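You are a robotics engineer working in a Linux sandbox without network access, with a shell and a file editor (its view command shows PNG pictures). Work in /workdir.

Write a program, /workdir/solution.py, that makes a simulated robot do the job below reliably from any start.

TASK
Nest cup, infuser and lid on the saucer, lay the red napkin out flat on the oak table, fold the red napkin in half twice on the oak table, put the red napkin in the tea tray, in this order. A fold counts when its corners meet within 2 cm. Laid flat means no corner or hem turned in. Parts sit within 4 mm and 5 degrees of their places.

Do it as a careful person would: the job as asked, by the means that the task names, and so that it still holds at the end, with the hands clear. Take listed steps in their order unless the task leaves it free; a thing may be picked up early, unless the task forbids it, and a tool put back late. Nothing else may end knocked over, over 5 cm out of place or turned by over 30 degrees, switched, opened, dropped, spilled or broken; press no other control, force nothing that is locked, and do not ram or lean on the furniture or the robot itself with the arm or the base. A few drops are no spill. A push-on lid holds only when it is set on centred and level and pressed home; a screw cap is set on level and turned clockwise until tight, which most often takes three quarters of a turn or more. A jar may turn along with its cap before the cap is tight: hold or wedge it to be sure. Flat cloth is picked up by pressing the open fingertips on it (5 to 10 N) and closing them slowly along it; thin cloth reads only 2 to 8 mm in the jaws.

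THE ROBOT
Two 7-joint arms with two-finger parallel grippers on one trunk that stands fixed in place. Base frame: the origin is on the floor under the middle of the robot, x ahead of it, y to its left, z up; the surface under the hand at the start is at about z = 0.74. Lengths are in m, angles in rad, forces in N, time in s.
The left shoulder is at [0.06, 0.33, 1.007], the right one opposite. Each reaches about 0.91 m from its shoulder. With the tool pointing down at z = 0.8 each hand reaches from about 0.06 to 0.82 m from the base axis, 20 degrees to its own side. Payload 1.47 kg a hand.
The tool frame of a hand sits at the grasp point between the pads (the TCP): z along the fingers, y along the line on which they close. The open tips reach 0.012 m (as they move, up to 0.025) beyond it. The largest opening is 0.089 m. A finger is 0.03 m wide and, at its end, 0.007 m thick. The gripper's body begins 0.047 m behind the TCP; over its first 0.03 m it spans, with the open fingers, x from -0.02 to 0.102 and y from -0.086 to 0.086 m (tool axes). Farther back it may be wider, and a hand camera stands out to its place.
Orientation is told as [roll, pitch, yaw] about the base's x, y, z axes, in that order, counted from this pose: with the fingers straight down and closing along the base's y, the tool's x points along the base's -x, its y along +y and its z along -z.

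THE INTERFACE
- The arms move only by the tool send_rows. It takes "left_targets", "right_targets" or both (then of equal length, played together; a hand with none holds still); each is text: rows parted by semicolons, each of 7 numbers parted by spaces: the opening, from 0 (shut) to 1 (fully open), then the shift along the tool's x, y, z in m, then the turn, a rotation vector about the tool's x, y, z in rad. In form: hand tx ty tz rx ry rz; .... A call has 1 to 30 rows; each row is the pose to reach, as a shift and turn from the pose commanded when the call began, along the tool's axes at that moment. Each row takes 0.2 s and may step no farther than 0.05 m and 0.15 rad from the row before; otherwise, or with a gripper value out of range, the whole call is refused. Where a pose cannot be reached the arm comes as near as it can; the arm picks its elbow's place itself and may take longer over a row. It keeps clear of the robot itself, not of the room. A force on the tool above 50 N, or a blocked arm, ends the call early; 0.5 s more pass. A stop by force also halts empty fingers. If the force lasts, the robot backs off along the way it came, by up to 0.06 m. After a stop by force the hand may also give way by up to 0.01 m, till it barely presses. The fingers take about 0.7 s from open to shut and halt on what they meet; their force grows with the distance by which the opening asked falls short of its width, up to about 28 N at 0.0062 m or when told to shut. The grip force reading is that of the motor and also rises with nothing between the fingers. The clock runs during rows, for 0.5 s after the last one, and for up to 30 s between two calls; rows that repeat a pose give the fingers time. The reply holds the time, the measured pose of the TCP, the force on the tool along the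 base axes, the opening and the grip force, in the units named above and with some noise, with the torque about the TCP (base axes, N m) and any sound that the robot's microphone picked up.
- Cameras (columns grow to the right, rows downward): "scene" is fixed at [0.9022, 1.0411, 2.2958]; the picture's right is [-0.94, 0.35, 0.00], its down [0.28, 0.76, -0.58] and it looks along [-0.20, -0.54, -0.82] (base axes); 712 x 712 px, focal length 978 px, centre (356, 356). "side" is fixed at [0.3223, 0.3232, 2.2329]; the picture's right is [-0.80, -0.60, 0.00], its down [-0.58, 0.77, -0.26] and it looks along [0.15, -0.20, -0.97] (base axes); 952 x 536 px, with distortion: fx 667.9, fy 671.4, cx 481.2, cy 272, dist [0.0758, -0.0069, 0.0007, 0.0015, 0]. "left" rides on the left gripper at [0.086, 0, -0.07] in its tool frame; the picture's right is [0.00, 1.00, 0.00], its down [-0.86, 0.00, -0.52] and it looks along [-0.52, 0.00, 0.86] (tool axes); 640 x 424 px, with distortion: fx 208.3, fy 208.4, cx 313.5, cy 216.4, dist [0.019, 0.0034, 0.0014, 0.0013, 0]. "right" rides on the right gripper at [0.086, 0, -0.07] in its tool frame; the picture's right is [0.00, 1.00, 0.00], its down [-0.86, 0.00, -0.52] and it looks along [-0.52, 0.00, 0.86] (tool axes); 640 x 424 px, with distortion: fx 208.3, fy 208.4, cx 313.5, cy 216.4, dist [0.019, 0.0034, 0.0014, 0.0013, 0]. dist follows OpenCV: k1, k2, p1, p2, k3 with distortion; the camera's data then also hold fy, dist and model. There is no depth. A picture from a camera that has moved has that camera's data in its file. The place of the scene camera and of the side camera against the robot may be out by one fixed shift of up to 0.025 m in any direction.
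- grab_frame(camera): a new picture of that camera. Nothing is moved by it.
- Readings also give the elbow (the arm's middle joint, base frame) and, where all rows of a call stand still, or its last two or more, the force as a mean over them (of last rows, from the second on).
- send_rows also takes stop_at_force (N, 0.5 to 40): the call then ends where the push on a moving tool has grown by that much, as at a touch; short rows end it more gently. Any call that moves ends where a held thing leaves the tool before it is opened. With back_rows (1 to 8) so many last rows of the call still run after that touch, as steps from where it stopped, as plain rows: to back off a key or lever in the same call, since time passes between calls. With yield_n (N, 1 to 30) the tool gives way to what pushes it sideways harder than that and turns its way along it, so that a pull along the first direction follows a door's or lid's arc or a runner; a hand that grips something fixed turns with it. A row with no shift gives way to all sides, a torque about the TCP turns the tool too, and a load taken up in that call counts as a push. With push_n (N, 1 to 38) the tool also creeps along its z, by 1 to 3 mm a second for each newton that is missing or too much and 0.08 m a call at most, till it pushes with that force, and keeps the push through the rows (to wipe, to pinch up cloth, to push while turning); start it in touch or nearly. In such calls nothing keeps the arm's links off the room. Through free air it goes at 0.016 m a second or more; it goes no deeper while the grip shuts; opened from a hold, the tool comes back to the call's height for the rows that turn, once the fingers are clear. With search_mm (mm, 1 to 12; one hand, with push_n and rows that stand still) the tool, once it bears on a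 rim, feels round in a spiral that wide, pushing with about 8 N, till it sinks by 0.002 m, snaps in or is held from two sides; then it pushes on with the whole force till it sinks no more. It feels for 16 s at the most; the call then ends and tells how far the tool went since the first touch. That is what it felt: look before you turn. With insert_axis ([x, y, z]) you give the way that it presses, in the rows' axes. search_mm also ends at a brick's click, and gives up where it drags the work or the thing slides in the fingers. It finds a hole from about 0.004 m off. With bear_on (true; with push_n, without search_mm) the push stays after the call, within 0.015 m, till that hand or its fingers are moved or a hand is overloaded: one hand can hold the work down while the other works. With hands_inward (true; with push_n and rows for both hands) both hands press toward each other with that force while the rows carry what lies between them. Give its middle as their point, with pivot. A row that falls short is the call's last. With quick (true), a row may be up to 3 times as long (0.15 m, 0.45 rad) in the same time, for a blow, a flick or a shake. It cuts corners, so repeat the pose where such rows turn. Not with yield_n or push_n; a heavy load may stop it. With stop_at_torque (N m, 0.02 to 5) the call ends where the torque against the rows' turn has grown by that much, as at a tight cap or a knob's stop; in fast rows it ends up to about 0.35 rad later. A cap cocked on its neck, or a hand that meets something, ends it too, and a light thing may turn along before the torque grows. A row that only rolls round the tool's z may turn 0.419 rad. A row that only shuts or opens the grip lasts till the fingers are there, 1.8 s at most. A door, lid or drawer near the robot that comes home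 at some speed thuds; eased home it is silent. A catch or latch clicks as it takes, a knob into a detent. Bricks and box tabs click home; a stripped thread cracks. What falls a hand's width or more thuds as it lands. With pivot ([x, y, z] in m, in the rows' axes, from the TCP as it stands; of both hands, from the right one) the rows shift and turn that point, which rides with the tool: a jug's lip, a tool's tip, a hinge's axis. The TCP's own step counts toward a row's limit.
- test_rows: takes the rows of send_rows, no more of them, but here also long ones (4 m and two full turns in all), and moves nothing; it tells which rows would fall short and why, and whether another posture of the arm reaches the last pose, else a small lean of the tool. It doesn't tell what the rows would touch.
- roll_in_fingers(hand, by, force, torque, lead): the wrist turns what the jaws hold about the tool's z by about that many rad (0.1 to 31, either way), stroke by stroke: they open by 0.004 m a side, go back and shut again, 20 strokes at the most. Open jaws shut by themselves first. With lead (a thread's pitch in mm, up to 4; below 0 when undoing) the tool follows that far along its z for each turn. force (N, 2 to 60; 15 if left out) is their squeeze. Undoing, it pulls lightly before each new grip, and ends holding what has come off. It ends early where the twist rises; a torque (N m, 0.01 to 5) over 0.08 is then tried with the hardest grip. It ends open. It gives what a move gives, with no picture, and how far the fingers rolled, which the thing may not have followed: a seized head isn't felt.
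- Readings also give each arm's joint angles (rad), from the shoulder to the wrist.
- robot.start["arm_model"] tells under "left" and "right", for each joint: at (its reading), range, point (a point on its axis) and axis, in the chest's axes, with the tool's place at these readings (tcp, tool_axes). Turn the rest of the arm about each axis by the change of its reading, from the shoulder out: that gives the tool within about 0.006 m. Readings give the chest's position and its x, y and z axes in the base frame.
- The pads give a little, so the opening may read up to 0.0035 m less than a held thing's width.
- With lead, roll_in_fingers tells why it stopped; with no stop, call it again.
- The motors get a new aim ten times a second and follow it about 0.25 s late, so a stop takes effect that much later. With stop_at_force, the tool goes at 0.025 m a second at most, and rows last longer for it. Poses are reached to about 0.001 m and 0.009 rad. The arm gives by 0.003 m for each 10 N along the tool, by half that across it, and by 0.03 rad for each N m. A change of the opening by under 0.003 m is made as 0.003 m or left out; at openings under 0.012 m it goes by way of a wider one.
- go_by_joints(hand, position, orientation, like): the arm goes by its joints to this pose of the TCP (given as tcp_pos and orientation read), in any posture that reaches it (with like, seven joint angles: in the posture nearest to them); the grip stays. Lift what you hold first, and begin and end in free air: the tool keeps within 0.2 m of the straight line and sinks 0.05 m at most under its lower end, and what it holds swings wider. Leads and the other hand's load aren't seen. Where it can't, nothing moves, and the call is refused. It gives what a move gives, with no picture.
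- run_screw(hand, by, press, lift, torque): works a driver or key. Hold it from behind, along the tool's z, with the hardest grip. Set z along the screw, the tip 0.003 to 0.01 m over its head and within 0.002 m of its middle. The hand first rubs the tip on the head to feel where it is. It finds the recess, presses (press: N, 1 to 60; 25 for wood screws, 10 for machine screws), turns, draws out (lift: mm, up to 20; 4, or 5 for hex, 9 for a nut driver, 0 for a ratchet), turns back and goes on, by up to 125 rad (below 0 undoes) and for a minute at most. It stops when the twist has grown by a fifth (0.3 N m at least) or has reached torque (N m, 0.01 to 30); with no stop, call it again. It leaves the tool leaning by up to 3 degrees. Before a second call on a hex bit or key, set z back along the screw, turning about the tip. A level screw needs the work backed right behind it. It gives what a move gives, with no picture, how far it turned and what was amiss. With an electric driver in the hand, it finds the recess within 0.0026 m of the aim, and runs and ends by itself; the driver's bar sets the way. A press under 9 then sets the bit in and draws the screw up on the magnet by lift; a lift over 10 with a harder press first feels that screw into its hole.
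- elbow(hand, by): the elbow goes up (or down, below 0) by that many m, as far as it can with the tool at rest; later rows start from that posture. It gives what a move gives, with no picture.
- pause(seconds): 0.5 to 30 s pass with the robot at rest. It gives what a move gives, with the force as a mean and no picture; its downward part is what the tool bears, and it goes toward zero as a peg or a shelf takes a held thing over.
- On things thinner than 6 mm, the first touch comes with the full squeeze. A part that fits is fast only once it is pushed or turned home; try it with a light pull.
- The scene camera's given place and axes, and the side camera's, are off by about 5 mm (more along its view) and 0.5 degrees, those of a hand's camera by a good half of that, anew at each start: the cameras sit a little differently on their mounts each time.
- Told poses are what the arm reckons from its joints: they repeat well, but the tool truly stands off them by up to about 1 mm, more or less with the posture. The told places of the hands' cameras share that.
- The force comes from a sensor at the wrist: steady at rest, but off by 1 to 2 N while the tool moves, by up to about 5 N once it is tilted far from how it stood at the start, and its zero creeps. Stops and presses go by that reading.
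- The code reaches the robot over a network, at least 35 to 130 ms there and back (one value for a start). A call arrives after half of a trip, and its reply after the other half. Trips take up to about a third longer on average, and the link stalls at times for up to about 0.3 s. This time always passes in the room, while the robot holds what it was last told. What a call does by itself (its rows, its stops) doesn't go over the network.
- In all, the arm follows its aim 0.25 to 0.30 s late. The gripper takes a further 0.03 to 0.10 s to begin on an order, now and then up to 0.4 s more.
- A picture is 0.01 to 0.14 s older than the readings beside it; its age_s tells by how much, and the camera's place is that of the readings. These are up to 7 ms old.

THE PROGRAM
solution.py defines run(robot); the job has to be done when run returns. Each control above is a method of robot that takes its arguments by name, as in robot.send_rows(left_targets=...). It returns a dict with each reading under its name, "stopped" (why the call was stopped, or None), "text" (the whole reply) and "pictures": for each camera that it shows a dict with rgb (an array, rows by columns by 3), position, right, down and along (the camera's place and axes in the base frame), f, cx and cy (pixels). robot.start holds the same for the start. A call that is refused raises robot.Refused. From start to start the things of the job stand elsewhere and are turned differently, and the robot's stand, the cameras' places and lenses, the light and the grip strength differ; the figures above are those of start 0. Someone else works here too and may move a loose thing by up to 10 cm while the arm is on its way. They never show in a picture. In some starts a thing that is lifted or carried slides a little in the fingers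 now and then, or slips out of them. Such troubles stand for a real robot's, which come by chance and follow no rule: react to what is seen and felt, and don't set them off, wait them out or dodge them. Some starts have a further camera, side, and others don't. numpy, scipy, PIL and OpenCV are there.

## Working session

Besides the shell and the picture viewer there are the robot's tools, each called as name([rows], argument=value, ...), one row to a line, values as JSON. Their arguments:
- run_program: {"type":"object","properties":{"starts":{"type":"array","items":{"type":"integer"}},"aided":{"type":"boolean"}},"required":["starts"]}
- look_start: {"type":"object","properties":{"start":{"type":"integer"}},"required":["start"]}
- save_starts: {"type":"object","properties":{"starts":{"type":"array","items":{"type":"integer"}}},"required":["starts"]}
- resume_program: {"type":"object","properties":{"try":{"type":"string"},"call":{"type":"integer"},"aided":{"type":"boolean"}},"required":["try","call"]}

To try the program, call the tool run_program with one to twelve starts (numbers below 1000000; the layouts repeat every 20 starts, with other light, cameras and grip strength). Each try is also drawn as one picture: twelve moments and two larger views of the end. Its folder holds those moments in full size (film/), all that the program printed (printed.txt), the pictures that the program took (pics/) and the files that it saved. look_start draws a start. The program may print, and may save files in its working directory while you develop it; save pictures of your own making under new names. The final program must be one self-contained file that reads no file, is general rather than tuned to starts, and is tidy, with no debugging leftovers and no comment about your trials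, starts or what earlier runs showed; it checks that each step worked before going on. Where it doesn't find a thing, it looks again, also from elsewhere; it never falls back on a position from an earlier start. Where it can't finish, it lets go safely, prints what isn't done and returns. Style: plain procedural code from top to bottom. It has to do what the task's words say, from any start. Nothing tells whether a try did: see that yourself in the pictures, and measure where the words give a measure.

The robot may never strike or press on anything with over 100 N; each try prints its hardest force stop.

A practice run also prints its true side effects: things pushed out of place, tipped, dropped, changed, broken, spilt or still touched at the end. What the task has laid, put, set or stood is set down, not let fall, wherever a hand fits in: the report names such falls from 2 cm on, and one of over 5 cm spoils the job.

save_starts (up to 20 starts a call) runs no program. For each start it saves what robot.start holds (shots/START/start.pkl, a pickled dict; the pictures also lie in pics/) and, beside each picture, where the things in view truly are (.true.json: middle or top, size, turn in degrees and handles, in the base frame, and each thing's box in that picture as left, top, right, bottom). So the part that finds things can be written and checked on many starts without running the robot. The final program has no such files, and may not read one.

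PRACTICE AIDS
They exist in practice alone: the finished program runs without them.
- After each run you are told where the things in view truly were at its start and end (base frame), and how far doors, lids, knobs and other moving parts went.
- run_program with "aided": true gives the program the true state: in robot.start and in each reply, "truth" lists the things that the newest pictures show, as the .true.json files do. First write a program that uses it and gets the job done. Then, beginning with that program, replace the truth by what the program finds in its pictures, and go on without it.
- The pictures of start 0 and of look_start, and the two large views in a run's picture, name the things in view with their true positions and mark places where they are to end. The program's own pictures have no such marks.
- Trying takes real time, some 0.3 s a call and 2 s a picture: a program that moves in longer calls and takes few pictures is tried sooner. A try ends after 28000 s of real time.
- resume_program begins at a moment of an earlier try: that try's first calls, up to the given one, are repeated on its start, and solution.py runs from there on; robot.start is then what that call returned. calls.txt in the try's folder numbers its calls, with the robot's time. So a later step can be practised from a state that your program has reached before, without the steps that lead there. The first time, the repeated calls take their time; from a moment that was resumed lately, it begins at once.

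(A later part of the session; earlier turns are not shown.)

View /workdir/view/m.png

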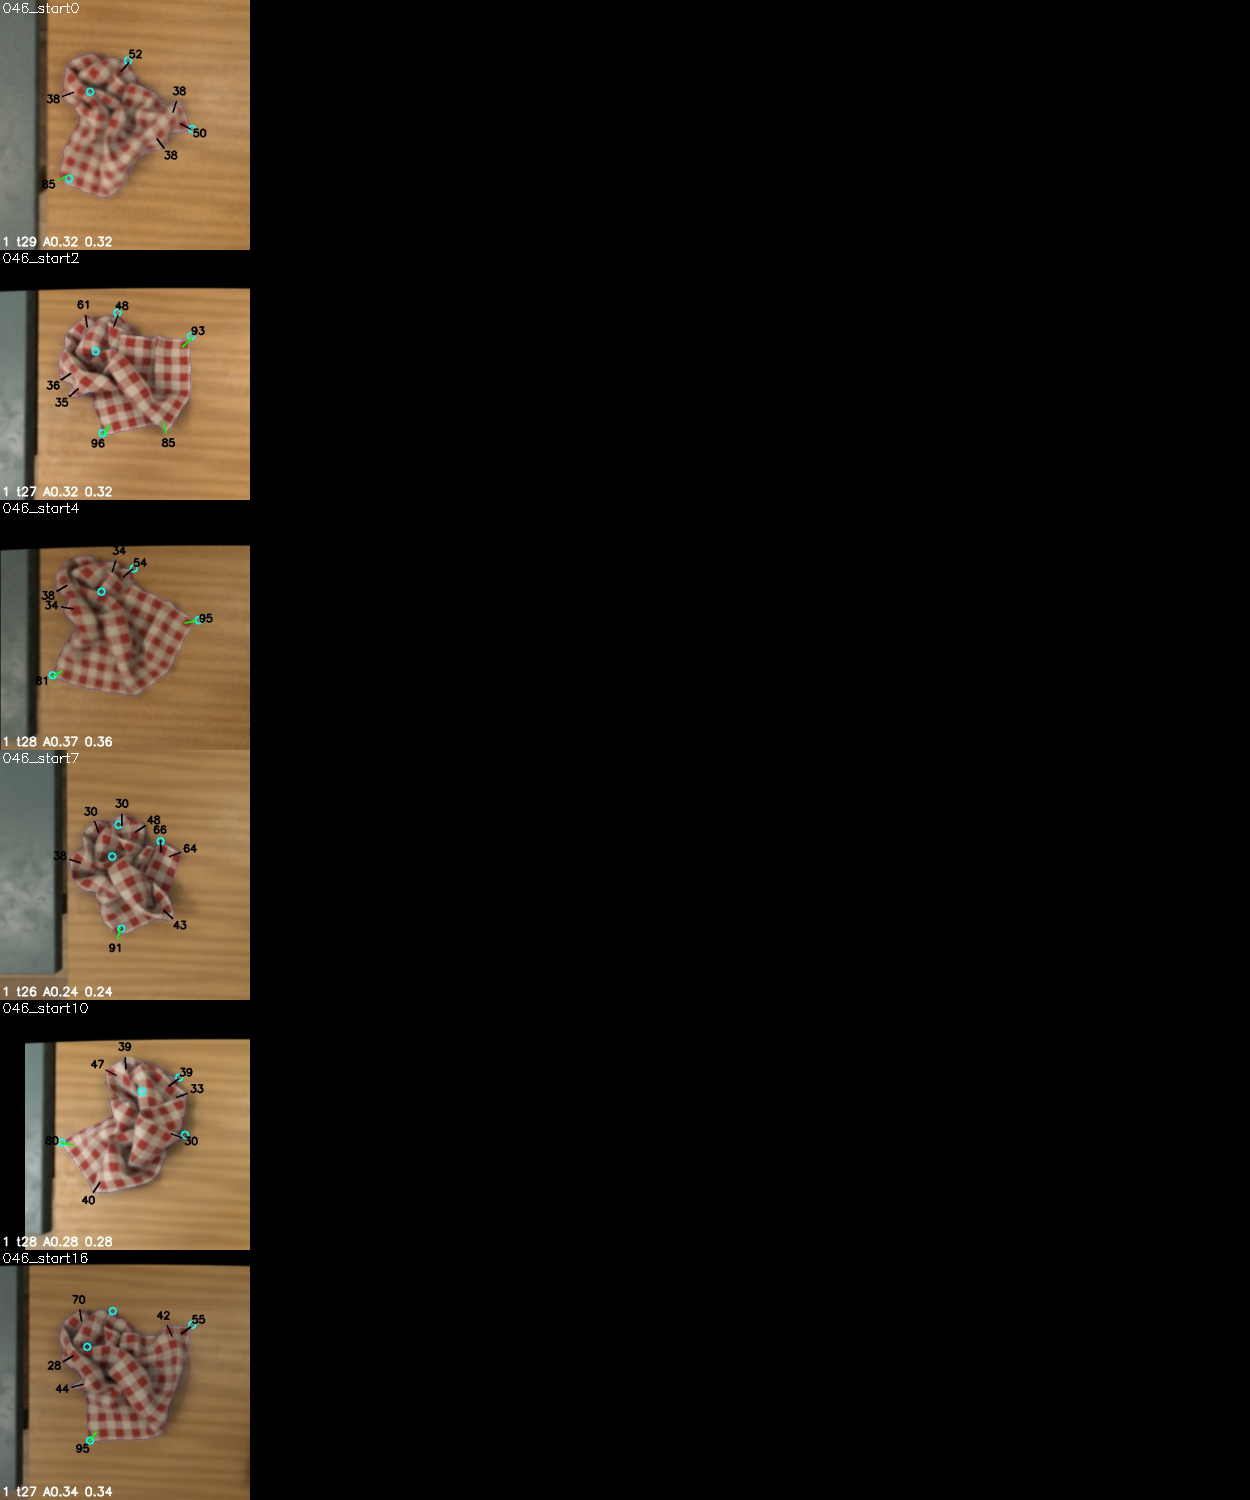

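```bash
cd /workdir && cat src/00_head.py src/10_move.py src/20_cam.py src/35_see_cloth.py
```

```text
"""Nests a tea set on its saucer, then spreads a napkin, folds it twice and lays it in the tray."""
import numpy as np
import cv2
from scipy.optimize import least_squares
from scipy.spatial.transform import Rotation

HANDS = ('left', 'right')
SHOULDER = {'left': np.array([0.06, 0.33]), 'right': np.array([0.06, -0.33])}
DOWN = np.diag([-1.0, 1.0, -1.0])
UP = np.array([0.0, 0.0, 1.0])
WIDEST = 0.089
TIP = 0.0254
TABLE = 0.74
TRAY_FLOOR = TABLE + 0.006
TRAY_SIZE = np.array([0.46, 0.26])
SIDE = 0.333

# The robot, its last reply, the openings last asked for, and what has been measured so far.
S = {}


class Failed(Exception):
    """A step cannot be finished."""


# ---------------------------------------------------------------- moving

def wrap(angle):
    return (angle + np.pi) % (2 * np.pi) - np.pi


def unit(angle):
    return np.array([np.cos(angle), np.sin(angle)])


def heading(v):
    return np.arctan2(v[1], v[0])


def at(xy, z):
    return np.array([xy[0], xy[1], z])


def tool(yaw=np.pi, lean=(0.0, 0.0)):
    """Tool axes: fingers down, turned by yaw, then leaning toward the level vector lean by its length."""
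    return Rotation.from_rotvec([lean[1], -lean[0], 0]).as_matrix() @ Rotation.from_rotvec(yaw * UP).as_matrix() @ DOWN


def tip_reach(opening):
    """How far the fingertips stand out beyond the TCP."""
    return float(np.interp(opening, [0.3, 0.5, 0.7, 1.0], [TIP, 0.0236, 0.0207, 0.012]))


def pos(hand):
    return np.array(S['reply'][hand + '_tcp_pos'], float)


def axes(hand):
    return Rotation.from_euler('xyz', S['reply'][hand + '_orientation']).as_matrix() @ DOWN


def gap(hand):
    return S['reply'][hand + '_finger_gap']


def rows_text(hand, rows):
    p0, R0 = pos(hand), axes(hand)
    lines = ([g, *(R0.T @ (p - p0)), *Rotation.from_matrix(R0.T @ R).as_rotvec()] for p, R, g in rows)
    return '; '.join(' '.join('%.5f' % v for v in line) for line in lines)


def play(paths, **options):
    """Plays rows (place, axes, opening) of one hand or both. True if they ran to their end."""
    n = max(len(rows) for rows in paths.values())
    paths = {hand: rows + rows[-1:] * (n - len(rows)) for hand, rows in paths.items()}
    for i in range(0, n, 30):
        targets = {hand + '_targets': rows_text(hand, rows[i:i + 30]) for hand, rows in paths.items()}
        reply = S['reply'] = S['robot'].send_rows(**targets, **options)
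        for hand, rows in paths.items():
            S['opening'][hand] = rows[i:i + 30][-1][2]
        if reply['stopped'] or any('out of reach' in key for key in reply):
            log('   stop:', (reply['stopped'] or 'out of reach')[:70], {h: pos(h) for h in paths})  # dbg
            return False
    return True


def travel(ways, step=0.04, hold=0, opening=None, **options):
    """Takes the hands through their poses (place, axes) along straight lines, in step with each other."""
    rows = {hand: [(pos(hand), axes(hand), S['opening'][hand] if opening is None else opening)] for hand in ways}
    for poses in zip(*ways.values()):
        legs = {}
        for hand, (p1, R1) in zip(ways, poses):
            p0, R0, g = rows[hand][-1]
            legs[hand] = (p0, R0, g, p1 - p0, Rotation.from_matrix(R0.T @ R1).as_rotvec())
        n = int(max(max(np.linalg.norm(d) / step, np.linalg.norm(w) / 0.13) for *_, d, w in legs.values())) + 1
        for hand, (p0, R0, g, d, w) in legs.items():
            rows[hand] += [(p0 + d * k / n, R0 @ Rotation.from_rotvec(w * k / n).as_matrix(), g) for k in range(1, n + 1)]
    return play({hand: r[1:] + r[-1:] * hold for hand, r in rows.items()}, **options)


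def move(hand, *places, R=None, **options):
    return travel({hand: [(p, axes(hand) if R is None else R) for p in places]}, **options)


def grip(hands, *openings):
    return play({hand: [(pos(hand), axes(hand), g) for g in openings] for hand in hands})


def touch_down(hand, depth, force=3):
    """Lowers the hand by depth at the most. True if it met something."""
    move(hand, pos(hand) - depth * UP, step=0.004, stop_at_force=force)
    return bool(S['reply']['stopped'])


def jump(hand, p, R):
    """Goes to a pose through free air, ending with the elbow up. True if the arm got there."""
    side = 1 if hand == 'right' else -1
    swing = side * heading((p - 0.25 * R[:, 2])[:2] - SHOULDER[hand])
    yaw = heading([R[1, 1] - R[0, 0], -R[0, 1] - R[1, 0]])
    like = [swing, 0.3, 0, 1.7, 0, 1.2, wrap(swing + np.pi - side * yaw)]
    try:
        S['reply'] = S['robot'].go_by_joints(hand=hand, position=[float(v) for v in p], like=[float(v) for v in like],
                                             orientation=Rotation.from_matrix(R @ DOWN).as_euler('xyz').tolist())
    except S['robot'].Refused as e:
        log('   jump refused', hand, p, yaw, str(e)[:80])  # dbg
        return False
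    return np.linalg.norm(pos(hand) - p) < 0.01


def look(hand):
    """A picture of the hand's camera, with its place corrected."""
    pic = dict(S['robot'].grab_frame(camera=hand)['pictures'][hand])
    pic['position'] = pic['position'] + axes(hand) @ S['shift'][hand]
    save(hand, pic)  # dbg
    return pic


# ---------------------------------------------------------------- cameras

def project(pic, pts):
    """Pixels of points given in the base frame, and their depth."""
    d = np.asarray(pts, float) - pic['position']
    z = d @ pic['along']
    zs = np.maximum(z, 1e-3)
    x, y = d @ pic['right'] / zs, d @ pic['down'] / zs
    k1, k2, p1, p2, k3 = pic.get('dist', np.zeros(5))
    r2 = np.minimum(x * x + y * y, 9.0)
    k = 1 + r2 * (k1 + r2 * (k2 + r2 * k3))
    u = (x * k + 2 * p1 * x * y + p2 * (r2 + 2 * x * x)) * pic['f'] + pic['cx']
    v = (y * k + p1 * (r2 + 2 * y * y) + 2 * p2 * x * y) * pic.get('fy', pic['f']) + pic['cy']
    return np.stack([u, v], -1), z


def topview(pic, corner, size, res, z, image=None):
    """The picture as a map of the level plane at z: rows run along x, columns along y."""
    X, Y = np.meshgrid(corner[0] + res * np.arange(size[0]), corner[1] + res * np.arange(size[1]), indexing='ij')
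    uv, depth = project(pic, np.stack([X, Y, np.full_like(X, z)], -1))
    uv = uv.astype(np.float32)
    uv[depth < 0.01] = -10
    return cv2.remap(pic['rgb'] if image is None else image, uv[..., 0], uv[..., 1], cv2.INTER_LINEAR)
# ---------------------------------------------------------------- seeing the napkin

RES = 0.001
PERIOD = 0.0298
SLIVER = 0.0035
TRUE_CORNER = 0.8


def disc(radius):
    n = 2 * int(round(radius / RES)) + 1
    return cv2.getStructuringElement(cv2.MORPH_ELLIPSE, (n, n))


def local_mean(values, where, width):
    small = lambda image: cv2.GaussianBlur(cv2.resize(np.float32(image), None, fx=0.125, fy=0.125, interpolation=cv2.INTER_AREA), (0, 0), width / RES / 8)
    mean = (small(values * where) + 1e-4 * np.median(values[where])) / (small(where) + 1e-4)
    return cv2.resize(mean, values.shape[::-1])


def map_cloth(pic, middle, reach, z=TABLE + 0.001):
    """A map of the table round middle with the napkin's outline, or None if the napkin is not there."""
    n = int(2 * reach / RES) // 8 * 8
    corner = np.asarray(middle[:2]) - reach
    free = np.zeros(pic['rgb'].shape[:2], np.uint8)
    free[2:int(pic['cy']) + 28, 2:-2] = 1
    seen = topview(pic, corner, (n, n), RES, z, free) > 0
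    top = cv2.GaussianBlur(topview(pic, corner, (n, n), RES, z).astype(np.float32), (0, 0), 1) + 8
    redness, yellowness = np.log(top[..., 0] / top[..., 1]), np.log(top[..., 1] / top[..., 2])
    table = seen & (corner[1] + RES * np.arange(n) < S['edge'] + 0.004)
    if table.sum() < 5000:
        return None
    dye = redness - yellowness
    red = cv2.morphologyEx(np.uint8(table & (dye > np.percentile(dye[table], 10) + 0.65)), cv2.MORPH_OPEN, disc(0.002))
    count, label, stats, _ = cv2.connectedComponentsWithStats(cv2.dilate(red, disc(0.02)))
    if red.sum() < 300:
        return None
    red &= label == 1 + stats[1:, cv2.CC_STAT_AREA].argmax()
    away = cv2.distanceTransform(1 - red, cv2.DIST_L2, 3) * RES
    core = cv2.morphologyEx(red, cv2.MORPH_CLOSE, disc(0.012)) > 0
    ring, pale = table & (away > 0.03) & (away < 0.08), core & (away > 0.003)
    if ring.sum() < 300 or pale.sum() < 100:
        return None
    low, high = local_mean(yellowness, pale, 0.05), local_mean(yellowness, ring, 0.03)
    cover = np.clip(np.maximum((high - yellowness) / np.maximum(high - low, 0.08),
                               (dye - local_mean(dye, ring, 0.03)) / 1.0), 0, 1) * table * (away < 0.032)
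    mask = cv2.morphologyEx(np.uint8((cover > 0.5) | (cv2.erode(np.uint8(core), disc(0.003)) > 0)), cv2.MORPH_OPEN, disc(0.002))
    outline = max(cv2.findContours(mask, cv2.RETR_EXTERNAL, cv2.CHAIN_APPROX_NONE)[0], key=cv2.contourArea)
    mask = cv2.drawContours(mask * 0, [outline], 0, 1, -1)
    outline = corner + RES * outline[:, 0, ::-1]
    if np.sum(outline[:, 0] * np.roll(outline[:, 1], -1) - outline[:, 1] * np.roll(outline[:, 0], -1)) < 0:
        outline = outline[::-1]
    return {'corner': corner, 'mask': np.float32(mask), 'seen': np.float32(seen), 'outline': outline, 'red': np.clip(redness, -1, 1.5),
            'area': mask.sum() * RES ** 2, 'middle': corner + RES * np.argwhere(mask).mean(0),
            'whole': bool(seen[cv2.dilate(mask, disc(0.006)) > 0].all()), 'top': top}


def sample(view, layer, pts):
    ij = np.float32((pts - view['corner']) / RES).reshape(-1, pts.shape[-2], 2)
    return cv2.remap(view[layer], ij[..., 1], ij[..., 0], cv2.INTER_LINEAR).reshape(pts.shape[:-1])


def fit_corner(view, tip, inward):
    """Fits a corner of the napkin, hems and checks, near a tip of the outline: place, way in, kind and match."""
    steps = np.arange(0.0015, 0.046, 0.003)
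    u, v = (g.ravel() for g in np.meshgrid(steps, steps))
    weight = np.exp(-(u + v) / 0.05)
    stripe = lambda t: np.tanh(2 * np.sin(2 * np.pi * (t - SLIVER) / PERIOD))
    patterns = np.array([(a * stripe(u) + 1.6) * (b * stripe(v) + 1.6) for a, b in ((1, 1), (1, -1), (-1, -1), (-1, 1))])
    patterns -= np.average(patterns, 1, weight)[:, None]
    patterns *= weight / np.sqrt((patterns ** 2) @ weight)[:, None]
    rim = np.arange(0.004, 0.036, 0.004)
    inner = np.array([np.r_[rim, rim * 0 + 0.0035], np.r_[rim * 0 + 0.0035, rim]])
    outer = np.array([np.r_[rim - 0.004, rim * 0 - 0.004, -0.003], np.r_[rim * 0 - 0.004, rim - 0.004, -0.003]])
    shifts = np.stack(np.meshgrid(*[np.arange(-0.0075, 0.008, 0.0015)] * 2), -1).reshape(-1, 1, 2)
    best = {'match': -1}
    for way in heading(inward) + np.radians(np.arange(-24, 25, 4)):
        hems = np.array([unit(way - np.pi / 4), unit(way + np.pi / 4)])
        red = sample(view, 'red', tip + shifts + np.c_[u, v] @ hems)
        red -= np.average(red, 1, weight)[:, None]
        likeness = red @ patterns.T / np.sqrt((red ** 2) @ weight + 1e-3)[:, None]
        shape = sample(view, 'mask', tip + shifts + inner.T @ hems).mean(1) - sample(view, 'mask', tip + shifts + outer.T @ hems).mean(1)
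        match = likeness * np.clip(shape, 0, 1)[:, None]
        i, kind = np.unravel_index(match.argmax(), match.shape)
        if match[i, kind] > best['match']:
            best = {'at': tip + shifts[i, 0], 'in': unit(way), 'kind': kind, 'match': float(match[i, kind])}
    return best


def weave(view, xy):
    """The direction of the checks round a place, up to quarter turns."""
    steps = np.arange(-0.021, 0.022, 0.002)
    pts = xy + np.stack(np.meshgrid(steps, steps, indexing='ij'), -1)
    gx, gy = np.gradient(sample(view, 'red', pts))
    slope = (gx + 1j * gy) * cv2.erode(sample(view, 'mask', pts), np.ones((5, 5)))
    return np.angle((slope ** 4 / (np.abs(slope) ** 2 + 1e-6)).sum()) / 4


def find_tips(view):
    """The tips of the outline. A tip's match is high where it is a true corner that lies flat."""
    outline = view['outline']
    length = np.r_[0, np.cumsum(np.linalg.norm(np.diff(outline, axis=0, append=outline[:1]), axis=1))]
    along = np.arange(0, length[-1], 0.002)
    pts = np.stack([np.interp(along, length[:-1], outline[:, k], period=length[-1]) for k in (0, 1)], -1)
    ahead, behind = (sum(np.roll(pts, -side * k, 0) - pts for k in range(4, 16)) for side in (1, -1))
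    angle = (heading(behind.T) - heading(ahead.T)) % (2 * np.pi)
    tips = []
    for i in np.argsort(angle):
        if angle[i] > 2.4 or len(tips) > 11:
            break
        near = np.arange(i - 8, i + 9) % len(pts)
        if angle[i] <= angle[near].min() and sample(view, 'seen', pts[i] + 0.006 * unit(np.arange(6)).T).min() > 0.5:
            inward = unit(heading(ahead[i]) + angle[i] / 2)
            tip = fit_corner(view, pts[i], inward)
            if tip['match'] < TRUE_CORNER:
                tip.update({'at': pts[i], 'in': inward})
            if all(np.linalg.norm(tip['at'] - other['at']) > 0.012 for other in tips):
                tips.append(dict(tip, angle=angle[i], weave=weave(view, pts[i] + 0.03 * inward)))
    return tips
```

```bash
cd /workdir && cat src/60_cloth.py src/65_flatten.py src/90_run.py src/dbg.py exp/n1.py
```

```text
# ---------------------------------------------------------------- handling cloth

# Balls (x, y, z in tool axes, radius) that cover a hand and its wrist.
HAND_BALLS = np.array([[0, 0, 0, 0.03], [0, 0.05, -0.07, 0.04], [0, -0.05, -0.07, 0.04], [0.075, 0, -0.075, 0.04],
                       [0, 0, -0.13, 0.06], [0, 0, -0.2, 0.06], [0, 0, -0.27, 0.08]])
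HOVER = np.array([0.035, 0.0, 0.08])


def in_reach(hand, p, R, margin=0.0):
    """Whether the arm is long enough for a pose."""
    arm = p - 0.247 * R[:, 2] - at(SHOULDER[hand], 1.007)
    axial = arm @ R[:, 2]
    return np.hypot(np.sqrt(arm @ arm - axial ** 2) - 0.076, axial) < 0.635 - margin


def wrist_turn(hand, xy, yaw):
    """How far a hand with this yaw is turned from the middle of its wrist's range."""
    return wrap(yaw - np.pi - heading(xy[:2] - SHOULDER[hand]))


def balls(p, R):
    return np.c_[p + HAND_BALLS[:, :3] @ R.T, HAND_BALLS[:, 3]]


def room(a, b):
    return (np.linalg.norm(a[:, None, :3] - b[:, :3], axis=-1) - a[:, None, 3] - b[:, 3]).min()


def tea_room(p, R):
    return room(balls(p, R), np.array([[*S['stack'], z, r] for z, r in ((0.76, 0.045), (0.80, 0.035), (0.83, 0.035))]))


def tips_at(hand, tip, yaw, tilt=0.0):
    """The pose with the low edge of the shut fingertips at a place, leaning outward if the reach needs it."""
    out = unit(heading(tip[:2] - SHOULDER[hand]))
    for lean in np.arange(0, 1.3, 0.02):
        R = tool(yaw, unit(yaw) * tilt + out * lean)
        p = tip - R @ [0.014 * np.sign(tilt), 0, TIP]
        if in_reach(hand, p, R):
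            break
    return p + 0.01 * np.sin(lean) * UP, R


def fingertips(hand):
    return pos(hand) + axes(hand) @ [0.014 * np.sign(S['tilt'][hand]), 0, TIP]


def yaw_of(hand):
    R = axes(hand)
    return heading([R[1, 1] - R[0, 0], -R[0, 1] - R[1, 0]])


def lead(ways, step=0.025, **options):
    """Takes the shut fingertips through places (x, y, z, yaw). True if the hands got there with what they hold."""
    poses = {}
    for hand, way in ways.items():
        way = np.array([[*fingertips(hand), yaw_of(hand)], *way])
        way[:, 3] = [wrist_turn(hand, w, w[3]) for w in way]
        fine = np.concatenate([np.linspace(a, b, 3)[1:] for a, b in zip(way, way[1:])])
        poses[hand] = [tips_at(hand, w[:3], w[3] + np.pi + heading(w[:2] - SHOULDER[hand]), S['tilt'][hand]) for w in fine]
    return travel(poses, step=step, **options)


def stands(hand, xy, yaw, tilt):
    """Whether a hand can put its fingertips on the table there. Its pose, or None."""
    R = tool(yaw, unit(yaw) * tilt)
    p = at(xy, TABLE) - R @ [0.014 * np.sign(tilt), 0, TIP]
    if abs(wrist_turn(hand, xy, yaw)) < 2.5 and in_reach(hand, p + 0.02 * UP, R, 0.004):
        if tea_room(p, R) > 0.01 and tea_room(p - R @ HOVER, R) > 0:
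            return p, R


def pinches(hand, xy, ridge, cost=0.0, goal=None, turn=0.0):
    """The ways in which a hand can pinch up a ridge at xy, and, if given, set it down turned at goal."""
    ways = []
    for yaw in heading(ridge) + np.array([0, np.pi]):
        for tilt in (0, -0.2, -0.35, 0.2, -0.5, 0.35, -0.65):
            pose = stands(hand, xy, yaw, tilt)
            if pose:
                twist = abs(wrist_turn(hand, xy, yaw))
                misfit = goal is not None and not (stands(hand, goal, yaw + turn, tilt) and abs(wrist_turn(hand, xy, yaw) + turn) < 3.1)
                ways.append({'cost': cost + 0.5 * abs(tilt) + 0.08 * twist + 0.6 * misfit, 'pose': pose, 'xy': xy, 'yaw': yaw, 'tilt': tilt})
                if not misfit:
                    break
    return ways


def pinch_pair(left, right):
    """The best two of the hands' pinches that keep clear of each other, or None."""
    pairs = sorted(((a, b) for a in left for b in right), key=lambda pair: pair[0]['cost'] + pair[1]['cost'])
    for a, b in pairs:
        if all(room(balls(pa - Ra @ back, Ra), balls(pb - Rb @ back, Rb)) > 0.02
               for (pa, Ra), (pb, Rb) in [(a['pose'], b['pose'])] for back in (HOVER, 0 * HOVER)):
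            return {'left': a, 'right': b}


def holds(hand):
    return gap(hand) > 0.001


def hover(hand, grasp):
    """Brings the hand over a pinch, with the place in its camera's view."""
    p, R = grasp['pose']
    p = p - R @ HOVER
    if pos(hand)[2] > 0.9:
        go(hand, *tips_at(hand, at(p, 0.91), grasp['yaw'], grasp['tilt']))
    S['tilt'][hand] = grasp['tilt']
    return move(hand, p, R=R, opening=0.4)


def pinch(poses, opening=0.4, push=7):
    """Presses the open fingertips on the cloth and shuts them slowly. True if every hand holds cloth."""
    rise = (tip_reach(opening) - TIP + 0.003) * UP
    travel({hand: [(p + rise + 0.03 * UP, R), (p + rise, R)] for hand, (p, R) in poses.items()}, step=0.02, opening=opening)
    play({hand: [(pos(hand), axes(hand), opening)] * 5 for hand in poses}, push_n=push)
    openings = list(np.linspace(opening, 0.1, round((opening - 0.1) / 0.06) + 1)) + [0, 0]
    play({hand: [(pos(hand), axes(hand), g) for g in openings] for hand in poses}, push_n=push)
    travel({hand: [(pos(hand) + 0.012 * UP, axes(hand))] for hand in poses}, step=0.006)
    log('   pinched', {hand: gap(hand) for hand in poses})  # dbg
    return all(holds(hand) for hand in poses)


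def lift_off(hands):
    """Takes the open hands up from the cloth."""
    lead({hand: [(*fingertips(hand)[:2], z, yaw_of(hand)) for z in (fingertips(hand)[2] + 0.02, max(fingertips(hand)[2] + 0.03, 0.9))]
          for hand in hands}, step=0.04)


def let_go(hands, opening=0.5):
    """Opens slowly and lifts the hands off the cloth."""
    for hand in hands:
        if hand in S['corners held']:
            S['released'].append((fingertips(hand)[:2], S['corners held'].pop(hand)))
    grip(hands, *np.linspace(0.1, opening, 5))
    lift_off(hands)


def put_down():
    """Lays whatever the hands hold on the table, drawn out, and lets go."""
    for hand in HANDS:
        if S['opening'][hand] < 0.05 and not holds(hand):
            S['corners held'].pop(hand, None)
            let_go([hand])
            park(hand)
    hands = [hand for hand in HANDS if S['opening'][hand] < 0.05]
    if len(hands) == 1 and fingertips(hands[0])[2] > 0.85:
        lay_in_line(hands[0])
    elif hands:
        lead({hand: [(*fingertips(hand)[:2], TABLE + 0.008, yaw_of(hand))] for hand in hands})
    if hands:
        let_go(hands)


def lay_in_line(hand):
    """Lets the napkin hang from one hand and lays it out at full length, toward the robot's right."""
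    far, near = np.array([0.70, S['lane'] + 0.07]), np.array([0.35, S['lane'] - 0.1])
    yaw = np.pi + heading(near - SHOULDER[hand]) + np.clip(wrist_turn(hand, fingertips(hand), yaw_of(hand)), -1.5, 1.5)
    lead({hand: [(*fingertips(hand)[:2], 1.0, yaw_of(hand)), (*far, 1.17, yaw)]}, step=0.04, hold=2)
    lead({hand: [(*near, TABLE + 0.02, yaw), (*near, TABLE + 0.008, yaw)]}, step=0.03)
    S['napkin'] = (far + near) / 2


def look_at_napkin():
    """Maps the whole napkin from above, with the left hand's camera."""
    park('right')
    middle, height = S.get('napkin', np.array([0.58, S['lane']])), 0.44
    for attempt in range(7):
        R = tool(np.pi, (0.22, 0))
        p = at(middle, TABLE + height) - R @ [0.086, 0, -0.07]
        while not in_reach('left', p, R):
            p[:2] -= 0.01 * unit(heading(p[:2] - SHOULDER['left']))
        go('left', p, R)
        view = map_cloth(look('left'), middle, 0.36)
        if view is None:
            middle = np.array([(0.45, 0.68)[attempt % 2], (S['edge'] - 0.2, 0.0, -0.15)[attempt // 2 % 3]])
            continue
        middle = S['napkin'] = (view['outline'].min(0) + view['outline'].max(0)) / 2
        if view['whole'] or attempt > 2:
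            view['tips'] = find_tips(view)
            for xy, kind in S['released']:
                tip = min(view['tips'], key=lambda t: np.linalg.norm(t['at'] - xy), default=None)
                if tip and np.linalg.norm(tip['at'] - xy) < 0.04 and tip['match'] < TRUE_CORNER:
                    tip.update(kind=kind, known=True)
            show(view)  # dbg
            return view
        height = 0.50
    raise Failed('the napkin is not found')


def pinch_tips(tips, grasps):
    """Pinches tips of the napkin, after a close look that they are still there."""
    aims = {}
    for hand, tip in tips.items():
        if not hover(hand, grasps[hand]):
            return False
        view = map_cloth(look(hand), tip['at'], 0.12)
        near = [t for t in find_tips(view) if np.linalg.norm(t['at'] - tip['at']) < 0.025] if view else []
        seen = max(near, key=lambda t: t['match'] - 10 * np.linalg.norm(t['at'] - tip['at']), default=tip)
        log('   close look', hand, len(near), (seen['at'] - tip['at']) * 1000, '%.2f %.2f' % (tip['match'], seen['match']))  # dbg
        if not near and (view is None or tip['match'] > TRUE_CORNER or sample(view, 'mask', grasps[hand]['xy'][None])[0] < 0.5):
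            return False
        p, R = grasps[hand]['pose']
        aims[hand] = (p + at(seen['at'] - tip['at'], 0), R)
    S['corners held'] = {hand: tip['kind'] for hand, tip in tips.items() if is_corner(tip)}
    S['released'] = []
    return pinch(aims)


def is_corner(tip):
    return tip['match'] > TRUE_CORNER or 'known' in tip

# ---------------------------------------------------------------- laying the napkin flat

NEAR_HEM = 0.30
INSET, FLAP = 0.014, 0.03
OUTWARD = {'left': 1, 'right': -1}


def choose_lane():
    """y of the middle of the free strip of table on which the napkin is worked."""
    way = S['tray way']
    sides = np.linspace(-0.5, 0.5, 21)
    tray = np.array([S['tray'] + a * TRAY_SIZE[0] * way + b * TRAY_SIZE[1] * np.array([-way[1], way[0]]) for a in sides for b in sides])
    S['tray side'] = tray[tray[:, 0] < 0.72, 1].max()
    S['lane'] = min(max(0.1, S['tray side'] + 0.25), (S['tray side'] + S['edge']) / 2)


def flat_corners(view):
    """The napkin's corners (near right, far right, far left, near left) if it lies flat, else None."""
    tips = sorted(view['tips'], key=lambda t: -t['match'])[:4]
    if len(tips) < 4 or tips[3]['match'] < 0.65:
        return None
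    tips.sort(key=lambda t: heading(t['at'] - view['middle']))
    corners = np.array([t['at'] for t in tips])
    sides = np.roll(corners, -1, 0) - corners
    lengths = np.linalg.norm(sides, axis=1)
    out = np.max([(view['outline'] - c) @ [s[1], -s[0]] / n for c, s, n in zip(corners, sides, lengths)], axis=0)
    log('   flat?', lengths, 'area %.4f' % view['area'], 'out %.4f %.4f' % (out.min(), out.max()), [round(t['match'], 2) for t in tips])  # dbg
    if lengths.min() > SIDE - 0.008 and np.abs(out).max() < 0.009 and view['area'] > 0.98 * SIDE ** 2:
        return corners


def tip_worth(tip):
    return tip['match'] + is_corner(tip) + 0.3 * max(0.0, 1.9 - tip['angle'])


def neighbours(a, b):
    """Whether two tips are true corners with one hem between them: their checks then differ."""
    return is_corner(a) and is_corner(b) and (a['kind'] - b['kind']) % 2 == 1


def tip_pinches(hand, tip, toward, goal=None, then=None):
    """The ways to pinch a tip. The cloth rises best along its weave; the ridge should point toward the other hand."""
    if tip['match'] > TRUE_CORNER:
        u, v = sorted((unit(heading(tip['in']) + s * np.pi / 4) for s in (-1, 1)), key=lambda hem: -(hem @ toward))
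        options = [(INSET * u + FLAP * v, u, 0.0, INSET), (FLAP * u + INSET * v, v, 0.6, FLAP + 0.018)]
        options += [(0.021 * tip['in'], tip['in'], 0.4, 0.028)] * (tip['kind'] % 2 == 0)
    else:
        u = unit(heading(tip['in']) + np.clip(wrap(heading(toward) - heading(tip['in'])), -0.8, 0.8))
        options = [(0.028 * tip['in'], unit(tip['weave'] + k * np.pi / 2), 0.2, 0.035) for k in (0, 1)]
        options += [(0.026 * tip['in'], tip['in'], 0.0 if tip['angle'] < 1.1 else 0.5, 0.03)]
    turn = 0.0 if then is None else wrap(heading(then) - heading(u))
    return [dict(way, turn=turn, inset=inset, along_hem=k == 0 and tip['match'] > TRUE_CORNER)
            for k, (offset, ridge, cost, inset) in enumerate(options) for way in pinches(hand, tip['at'] + offset, ridge, cost, goal, turn)]


def stroke_of(view, left, right):
    """The way along x in which the hands lead the napkin with its face up, and the x at which they end."""
    across = left['at'] - right['at']
    if (view['middle'] - right['at']) @ [across[1], -across[0]] > 0:
        return -1, NEAR_HEM + 0.045
    return 1, NEAR_HEM + SIDE - 0.02


def choose_tips(view):
    """The two tips that are best to lift the napkin by, and the pinches for them (None if out of reach)."""
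    options = []
    tips = sorted(view['tips'], key=tip_worth)[-6:]
    for a in tips:
        for b in tips:
            apart = a['at'] - b['at']
            if np.linalg.norm(apart) > 0.12 and apart[1] > -0.3 * abs(apart[0]):
                end = stroke_of(view, a, b)[1]
                grasps = pinch_pair(*(tip_pinches(hand, tip, -side * apart, np.array([end, S['lane'] + side * 0.15]), [0, -side])
                                      for hand, tip, side in (('left', a, 1), ('right', b, -1))))
                worth = tip_worth(a) + tip_worth(b) + neighbours(a, b) + min(np.linalg.norm(apart), 0.3) + 0.5 * apart[1]
                if grasps and is_corner(a) and is_corner(b):
                    worth += 2.0
                if grasps:
                    worth += 0.6 - 0.5 * (grasps['left']['cost'] + grasps['right']['cost'])
                if grasps or b['at'][0] > 0.5:
                    options.append((worth, a, b, grasps))
    if not options:
        return None, tips[-1], None
    return max(options, key=lambda option: option[0])[1:]


def drag(tip):
    """The left hand draws the napkin by a tip to where the right hand reaches it."""
    goal = np.array([0.38, S['lane'] - 0.11])
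    grasp = min(tip_pinches('left', tip, tip['in']), key=lambda way: way['cost'] - 0.6 * (way['inset'] < 0.03), default=None)
    if grasp is None:
        raise Failed('the napkin is out of reach')
    if pinch_tips({'left': tip}, {'left': grasp}):
        start = fingertips('left')[:2]
        if np.linalg.norm(start - goal) > 0.2:
            turn = wrap(heading(start - goal) - heading(tip['in']))
            yaw = np.pi + heading(goal - SHOULDER['left']) + np.clip(wrist_turn('left', goal, grasp['yaw']) + turn, -2.4, 2.4)
            lead({'left': [(*start, TABLE + 0.05, grasp['yaw']), (*(0.85 * goal + 0.15 * start), TABLE + 0.04, yaw), (*goal, TABLE + 0.008, yaw)]})
            S['napkin'] = goal + [0.14, 0.11]
        else:
            lay_in_line('left')
    put_down()


def smooth_hem(way):
    """With a hem's ridge in both hands on the table: opens them under a light push, so that they draw it out flat."""
    shift = np.array([way, 0.0, 0.0])
    rows = [(0.0, 0.0)] * 3 + [(g * WIDEST / 2, g) for g in np.linspace(0.1, 0.42, 6)] + [(s, 0.42) for s in (0.025, 0.032, 0.04)]
    play({hand: [(pos(hand) + s * shift, axes(hand), g) for s, g in rows] for hand in HANDS}, push_n=3)
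    S['corners held'] = {}
    lift_off(HANDS)


def spread_and_lay(view, left, right, grasps):
    """Lifts the napkin by two tips, draws them apart and lays it down in one long stroke."""
    if not pinch_tips({'left': left, 'right': right}, grasps):
        return put_down()
    way, end = stroke_of(view, left, right)
    yaws = {}
    for hand, grasp in grasps.items():
        spot = np.array([0.5, S['lane'] + OUTWARD[hand] * 0.15])
        yaws[hand] = np.pi + heading(spot - SHOULDER[hand]) + np.clip(wrist_turn(hand, spot, grasp['yaw']) + grasp['turn'], -2.5, 2.5)
    places = lambda half, *steps: {hand: [(x, S['lane'] + OUTWARD[hand] * half, z, yaws[hand]) for x, z in steps] for hand in HANDS}
    along_hem = neighbours(left, right) and all(grasp['along_hem'] for grasp in grasps.values())
    widest = (SIDE - grasps['left']['inset'] - grasps['right']['inset']) / 2 - 0.002 if neighbours(left, right) else 0.165
    half = min(np.linalg.norm(fingertips('left') - fingertips('right')) / 2, widest)
    half = max(half, widest - 0.025) if neighbours(left, right) else half
    log('   lay', 'way', way, 'half %.3f %.3f' % (half, widest), along_hem, [(round(wrap(g['yaw']), 1), g['tilt'], round(g['turn'], 1), g['inset']) for g in grasps.values()])  # dbg
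    start = end - way * 0.35
    if not (lead({hand: [(*fingertips(hand)[:2], 0.9, grasps[hand]['yaw'])] for hand in HANDS}, step=0.04)
            and lead(places(half, (0.48, 1.09)), step=0.04)):
        return put_down()
    if half < widest - 0.002:
        if not lead(places(widest, (0.48, 1.09)), step=0.002, stop_at_force=2):
            widest = (fingertips('left')[1] - fingertips('right')[1]) / 2 - 0.005
        log('   taut %.3f' % (2 * widest), gap('left'), gap('right'))  # dbg
    if all(holds(hand) for hand in HANDS) and lead(places(widest, (0.48, 1.09), (start, 1.085)), step=0.03, hold=3):
        true_log('napkin', 'scene', 'hang')  # dbg
        stroke = [(start + way * s, z) for s, z in ((0.04, 1.025), (0.28, 0.795), (0.355, 0.772), (0.35, 0.744 if along_hem else 0.747))]
        if lead(places(widest, *stroke)):
            true_log('napkin', 'scene', 'laid')  # dbg
            smooth_hem(way) if along_hem else let_go(HANDS)
    S['napkin'] = np.array([0.48, S['lane']])
    put_down()


def lay_flat():
    """Lifts and lays the napkin till it lies flat. Its corners."""
    for _ in range(S.get('rounds', 14)):
        view = look_at_napkin()
        corners = flat_corners(view)
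        if corners is not None:
            return corners
        left, right, grasps = choose_tips(view)
        log('pair' if grasps else 'drag', *[(t['at'], round(t['match'], 2), int(t['kind'])) for t in (left, right) if t])  # dbg
        if grasps:
            spread_and_lay(view, left, right, grasps)
        else:
            drag(right)
    raise Failed('the napkin does not lie flat')

# ---------------------------------------------------------------- the job

def begin(robot):
    S.update(robot=robot, reply=robot.start, opening={}, shift={}, tilt={}, released=[])
    S['corners held'] = {}
    for hand in HANDS:
        S['opening'][hand] = min(1.0, gap(hand) / WIDEST)
        S['shift'][hand] = np.zeros(3)
        S['tilt'][hand] = 0.0

import time, pickle
T0 = time.time()
np.set_printoptions(precision=4, suppress=True, linewidth=220)
def log(*a):
    with open('log.txt', 'a') as f:
        print('%6.1f %4.0f' % (S['reply']['time'], time.time() - T0), *a, file=f)
def save(hand, pic):
    S['n'] = S.get('n', 0) + 1
    with open('shots.txt', 'a') as f:
        print(S['n'], hand, S['reply']['time'], *S['shift'][hand], file=f)
def truth(name, cam='scene'):
    for t in S['robot'].grab_frame(camera=cam).get('truth', []):
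        if name in t['name'] and 'centre' in t: return t
def true_log(name, cam, tag=''):
    if 'truth' not in S['robot'].start: return
    t = truth(name, cam)
    if t: log('   TRUE', tag, name, {k: v for k, v in t.items() if k in ('centre', 'tilt', 'foot_top_z', 'own_corners', 'lies_open', 'top_z')})
    return t

def show(v, text=''):
    t = true_log('napkin', 'scene')
    im = np.uint8(np.clip(v['top'] - 8, 0, 255))[::-1, ::-1].copy(); n = im.shape[0]
    P = lambda p: (int(round(n - 1 - (p[1] - v['corner'][1]) / RES)), int(round(n - 1 - (p[0] - v['corner'][0]) / RES)))
    for p in v['outline'][::3]: im[P(p)[1], P(p)[0]] = (0, 0, 255)
    for p in (t['own_corners'] if t else ()): cv2.circle(im, P(p), 6, (0, 255, 255), 2)
    for k in v.get('tips', ()):
        cv2.line(im, P(k['at']), P(k['at'] + 0.02 * k['in']), (0, 255, 0) if k['match'] > 0.75 else (255, 0, 255) if 'known' in k else (0, 0, 0), 2)
        q = P(k['at'] - 0.018 * k['in']); cv2.putText(im, '%d' % (k['match'] * 100), (q[0] - 12, q[1] + 5), 0, 0.6, (0, 0, 0), 2)
    c = P((v['outline'].min(0) + v['outline'].max(0)) / 2); h = 220
    im = np.pad(im, ((h, h), (h, h), (0, 0)))[c[1]:c[1] + 2 * h, c[0]:c[0] + 2 * h].copy()
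    S['v'] = S.get('v', 0) + 1
    cv2.putText(im, '%d t%.0f A%.2f %s %s' % (S['v'], S['reply']['time'], v['area'] / SIDE ** 2, t and t['lies_open'], text), (3, 432), 0, 0.7, (255, 255, 255), 2)
    cv2.imwrite('v%02d.jpg' % S['v'], im[:, :, ::-1])
import os
def ticket(name):
    for k in range(100):
        try:
            os.mkdir('/tmp/tk_%s_%d' % (name, k)); return k
        except FileExistsError: pass
def setup(robot, edge=0.54, lane=0.25, stack=(0.49, -0.45)):
    begin(robot); S.update(edge=edge, lane=lane, stack=np.array(stack))
    for h in HANDS:
        if gap(h) < 0.012: S['opening'][h] = 0.0
def tc(cam='scene'):
    return np.array(truth('napkin', cam)['own_corners'])
def run(robot):
    begin(robot)
    S['rounds'] = 4
    try:
        survey()
        S['stack'] = find_in_tray('saucer')
        choose_lane()
        log('lane', S['lane'], S['tray side'], S['edge'])
        lay_flat()
        print('FLAT')
    except Failed as e:
        print('FAILED', e); look_at_napkin()
```

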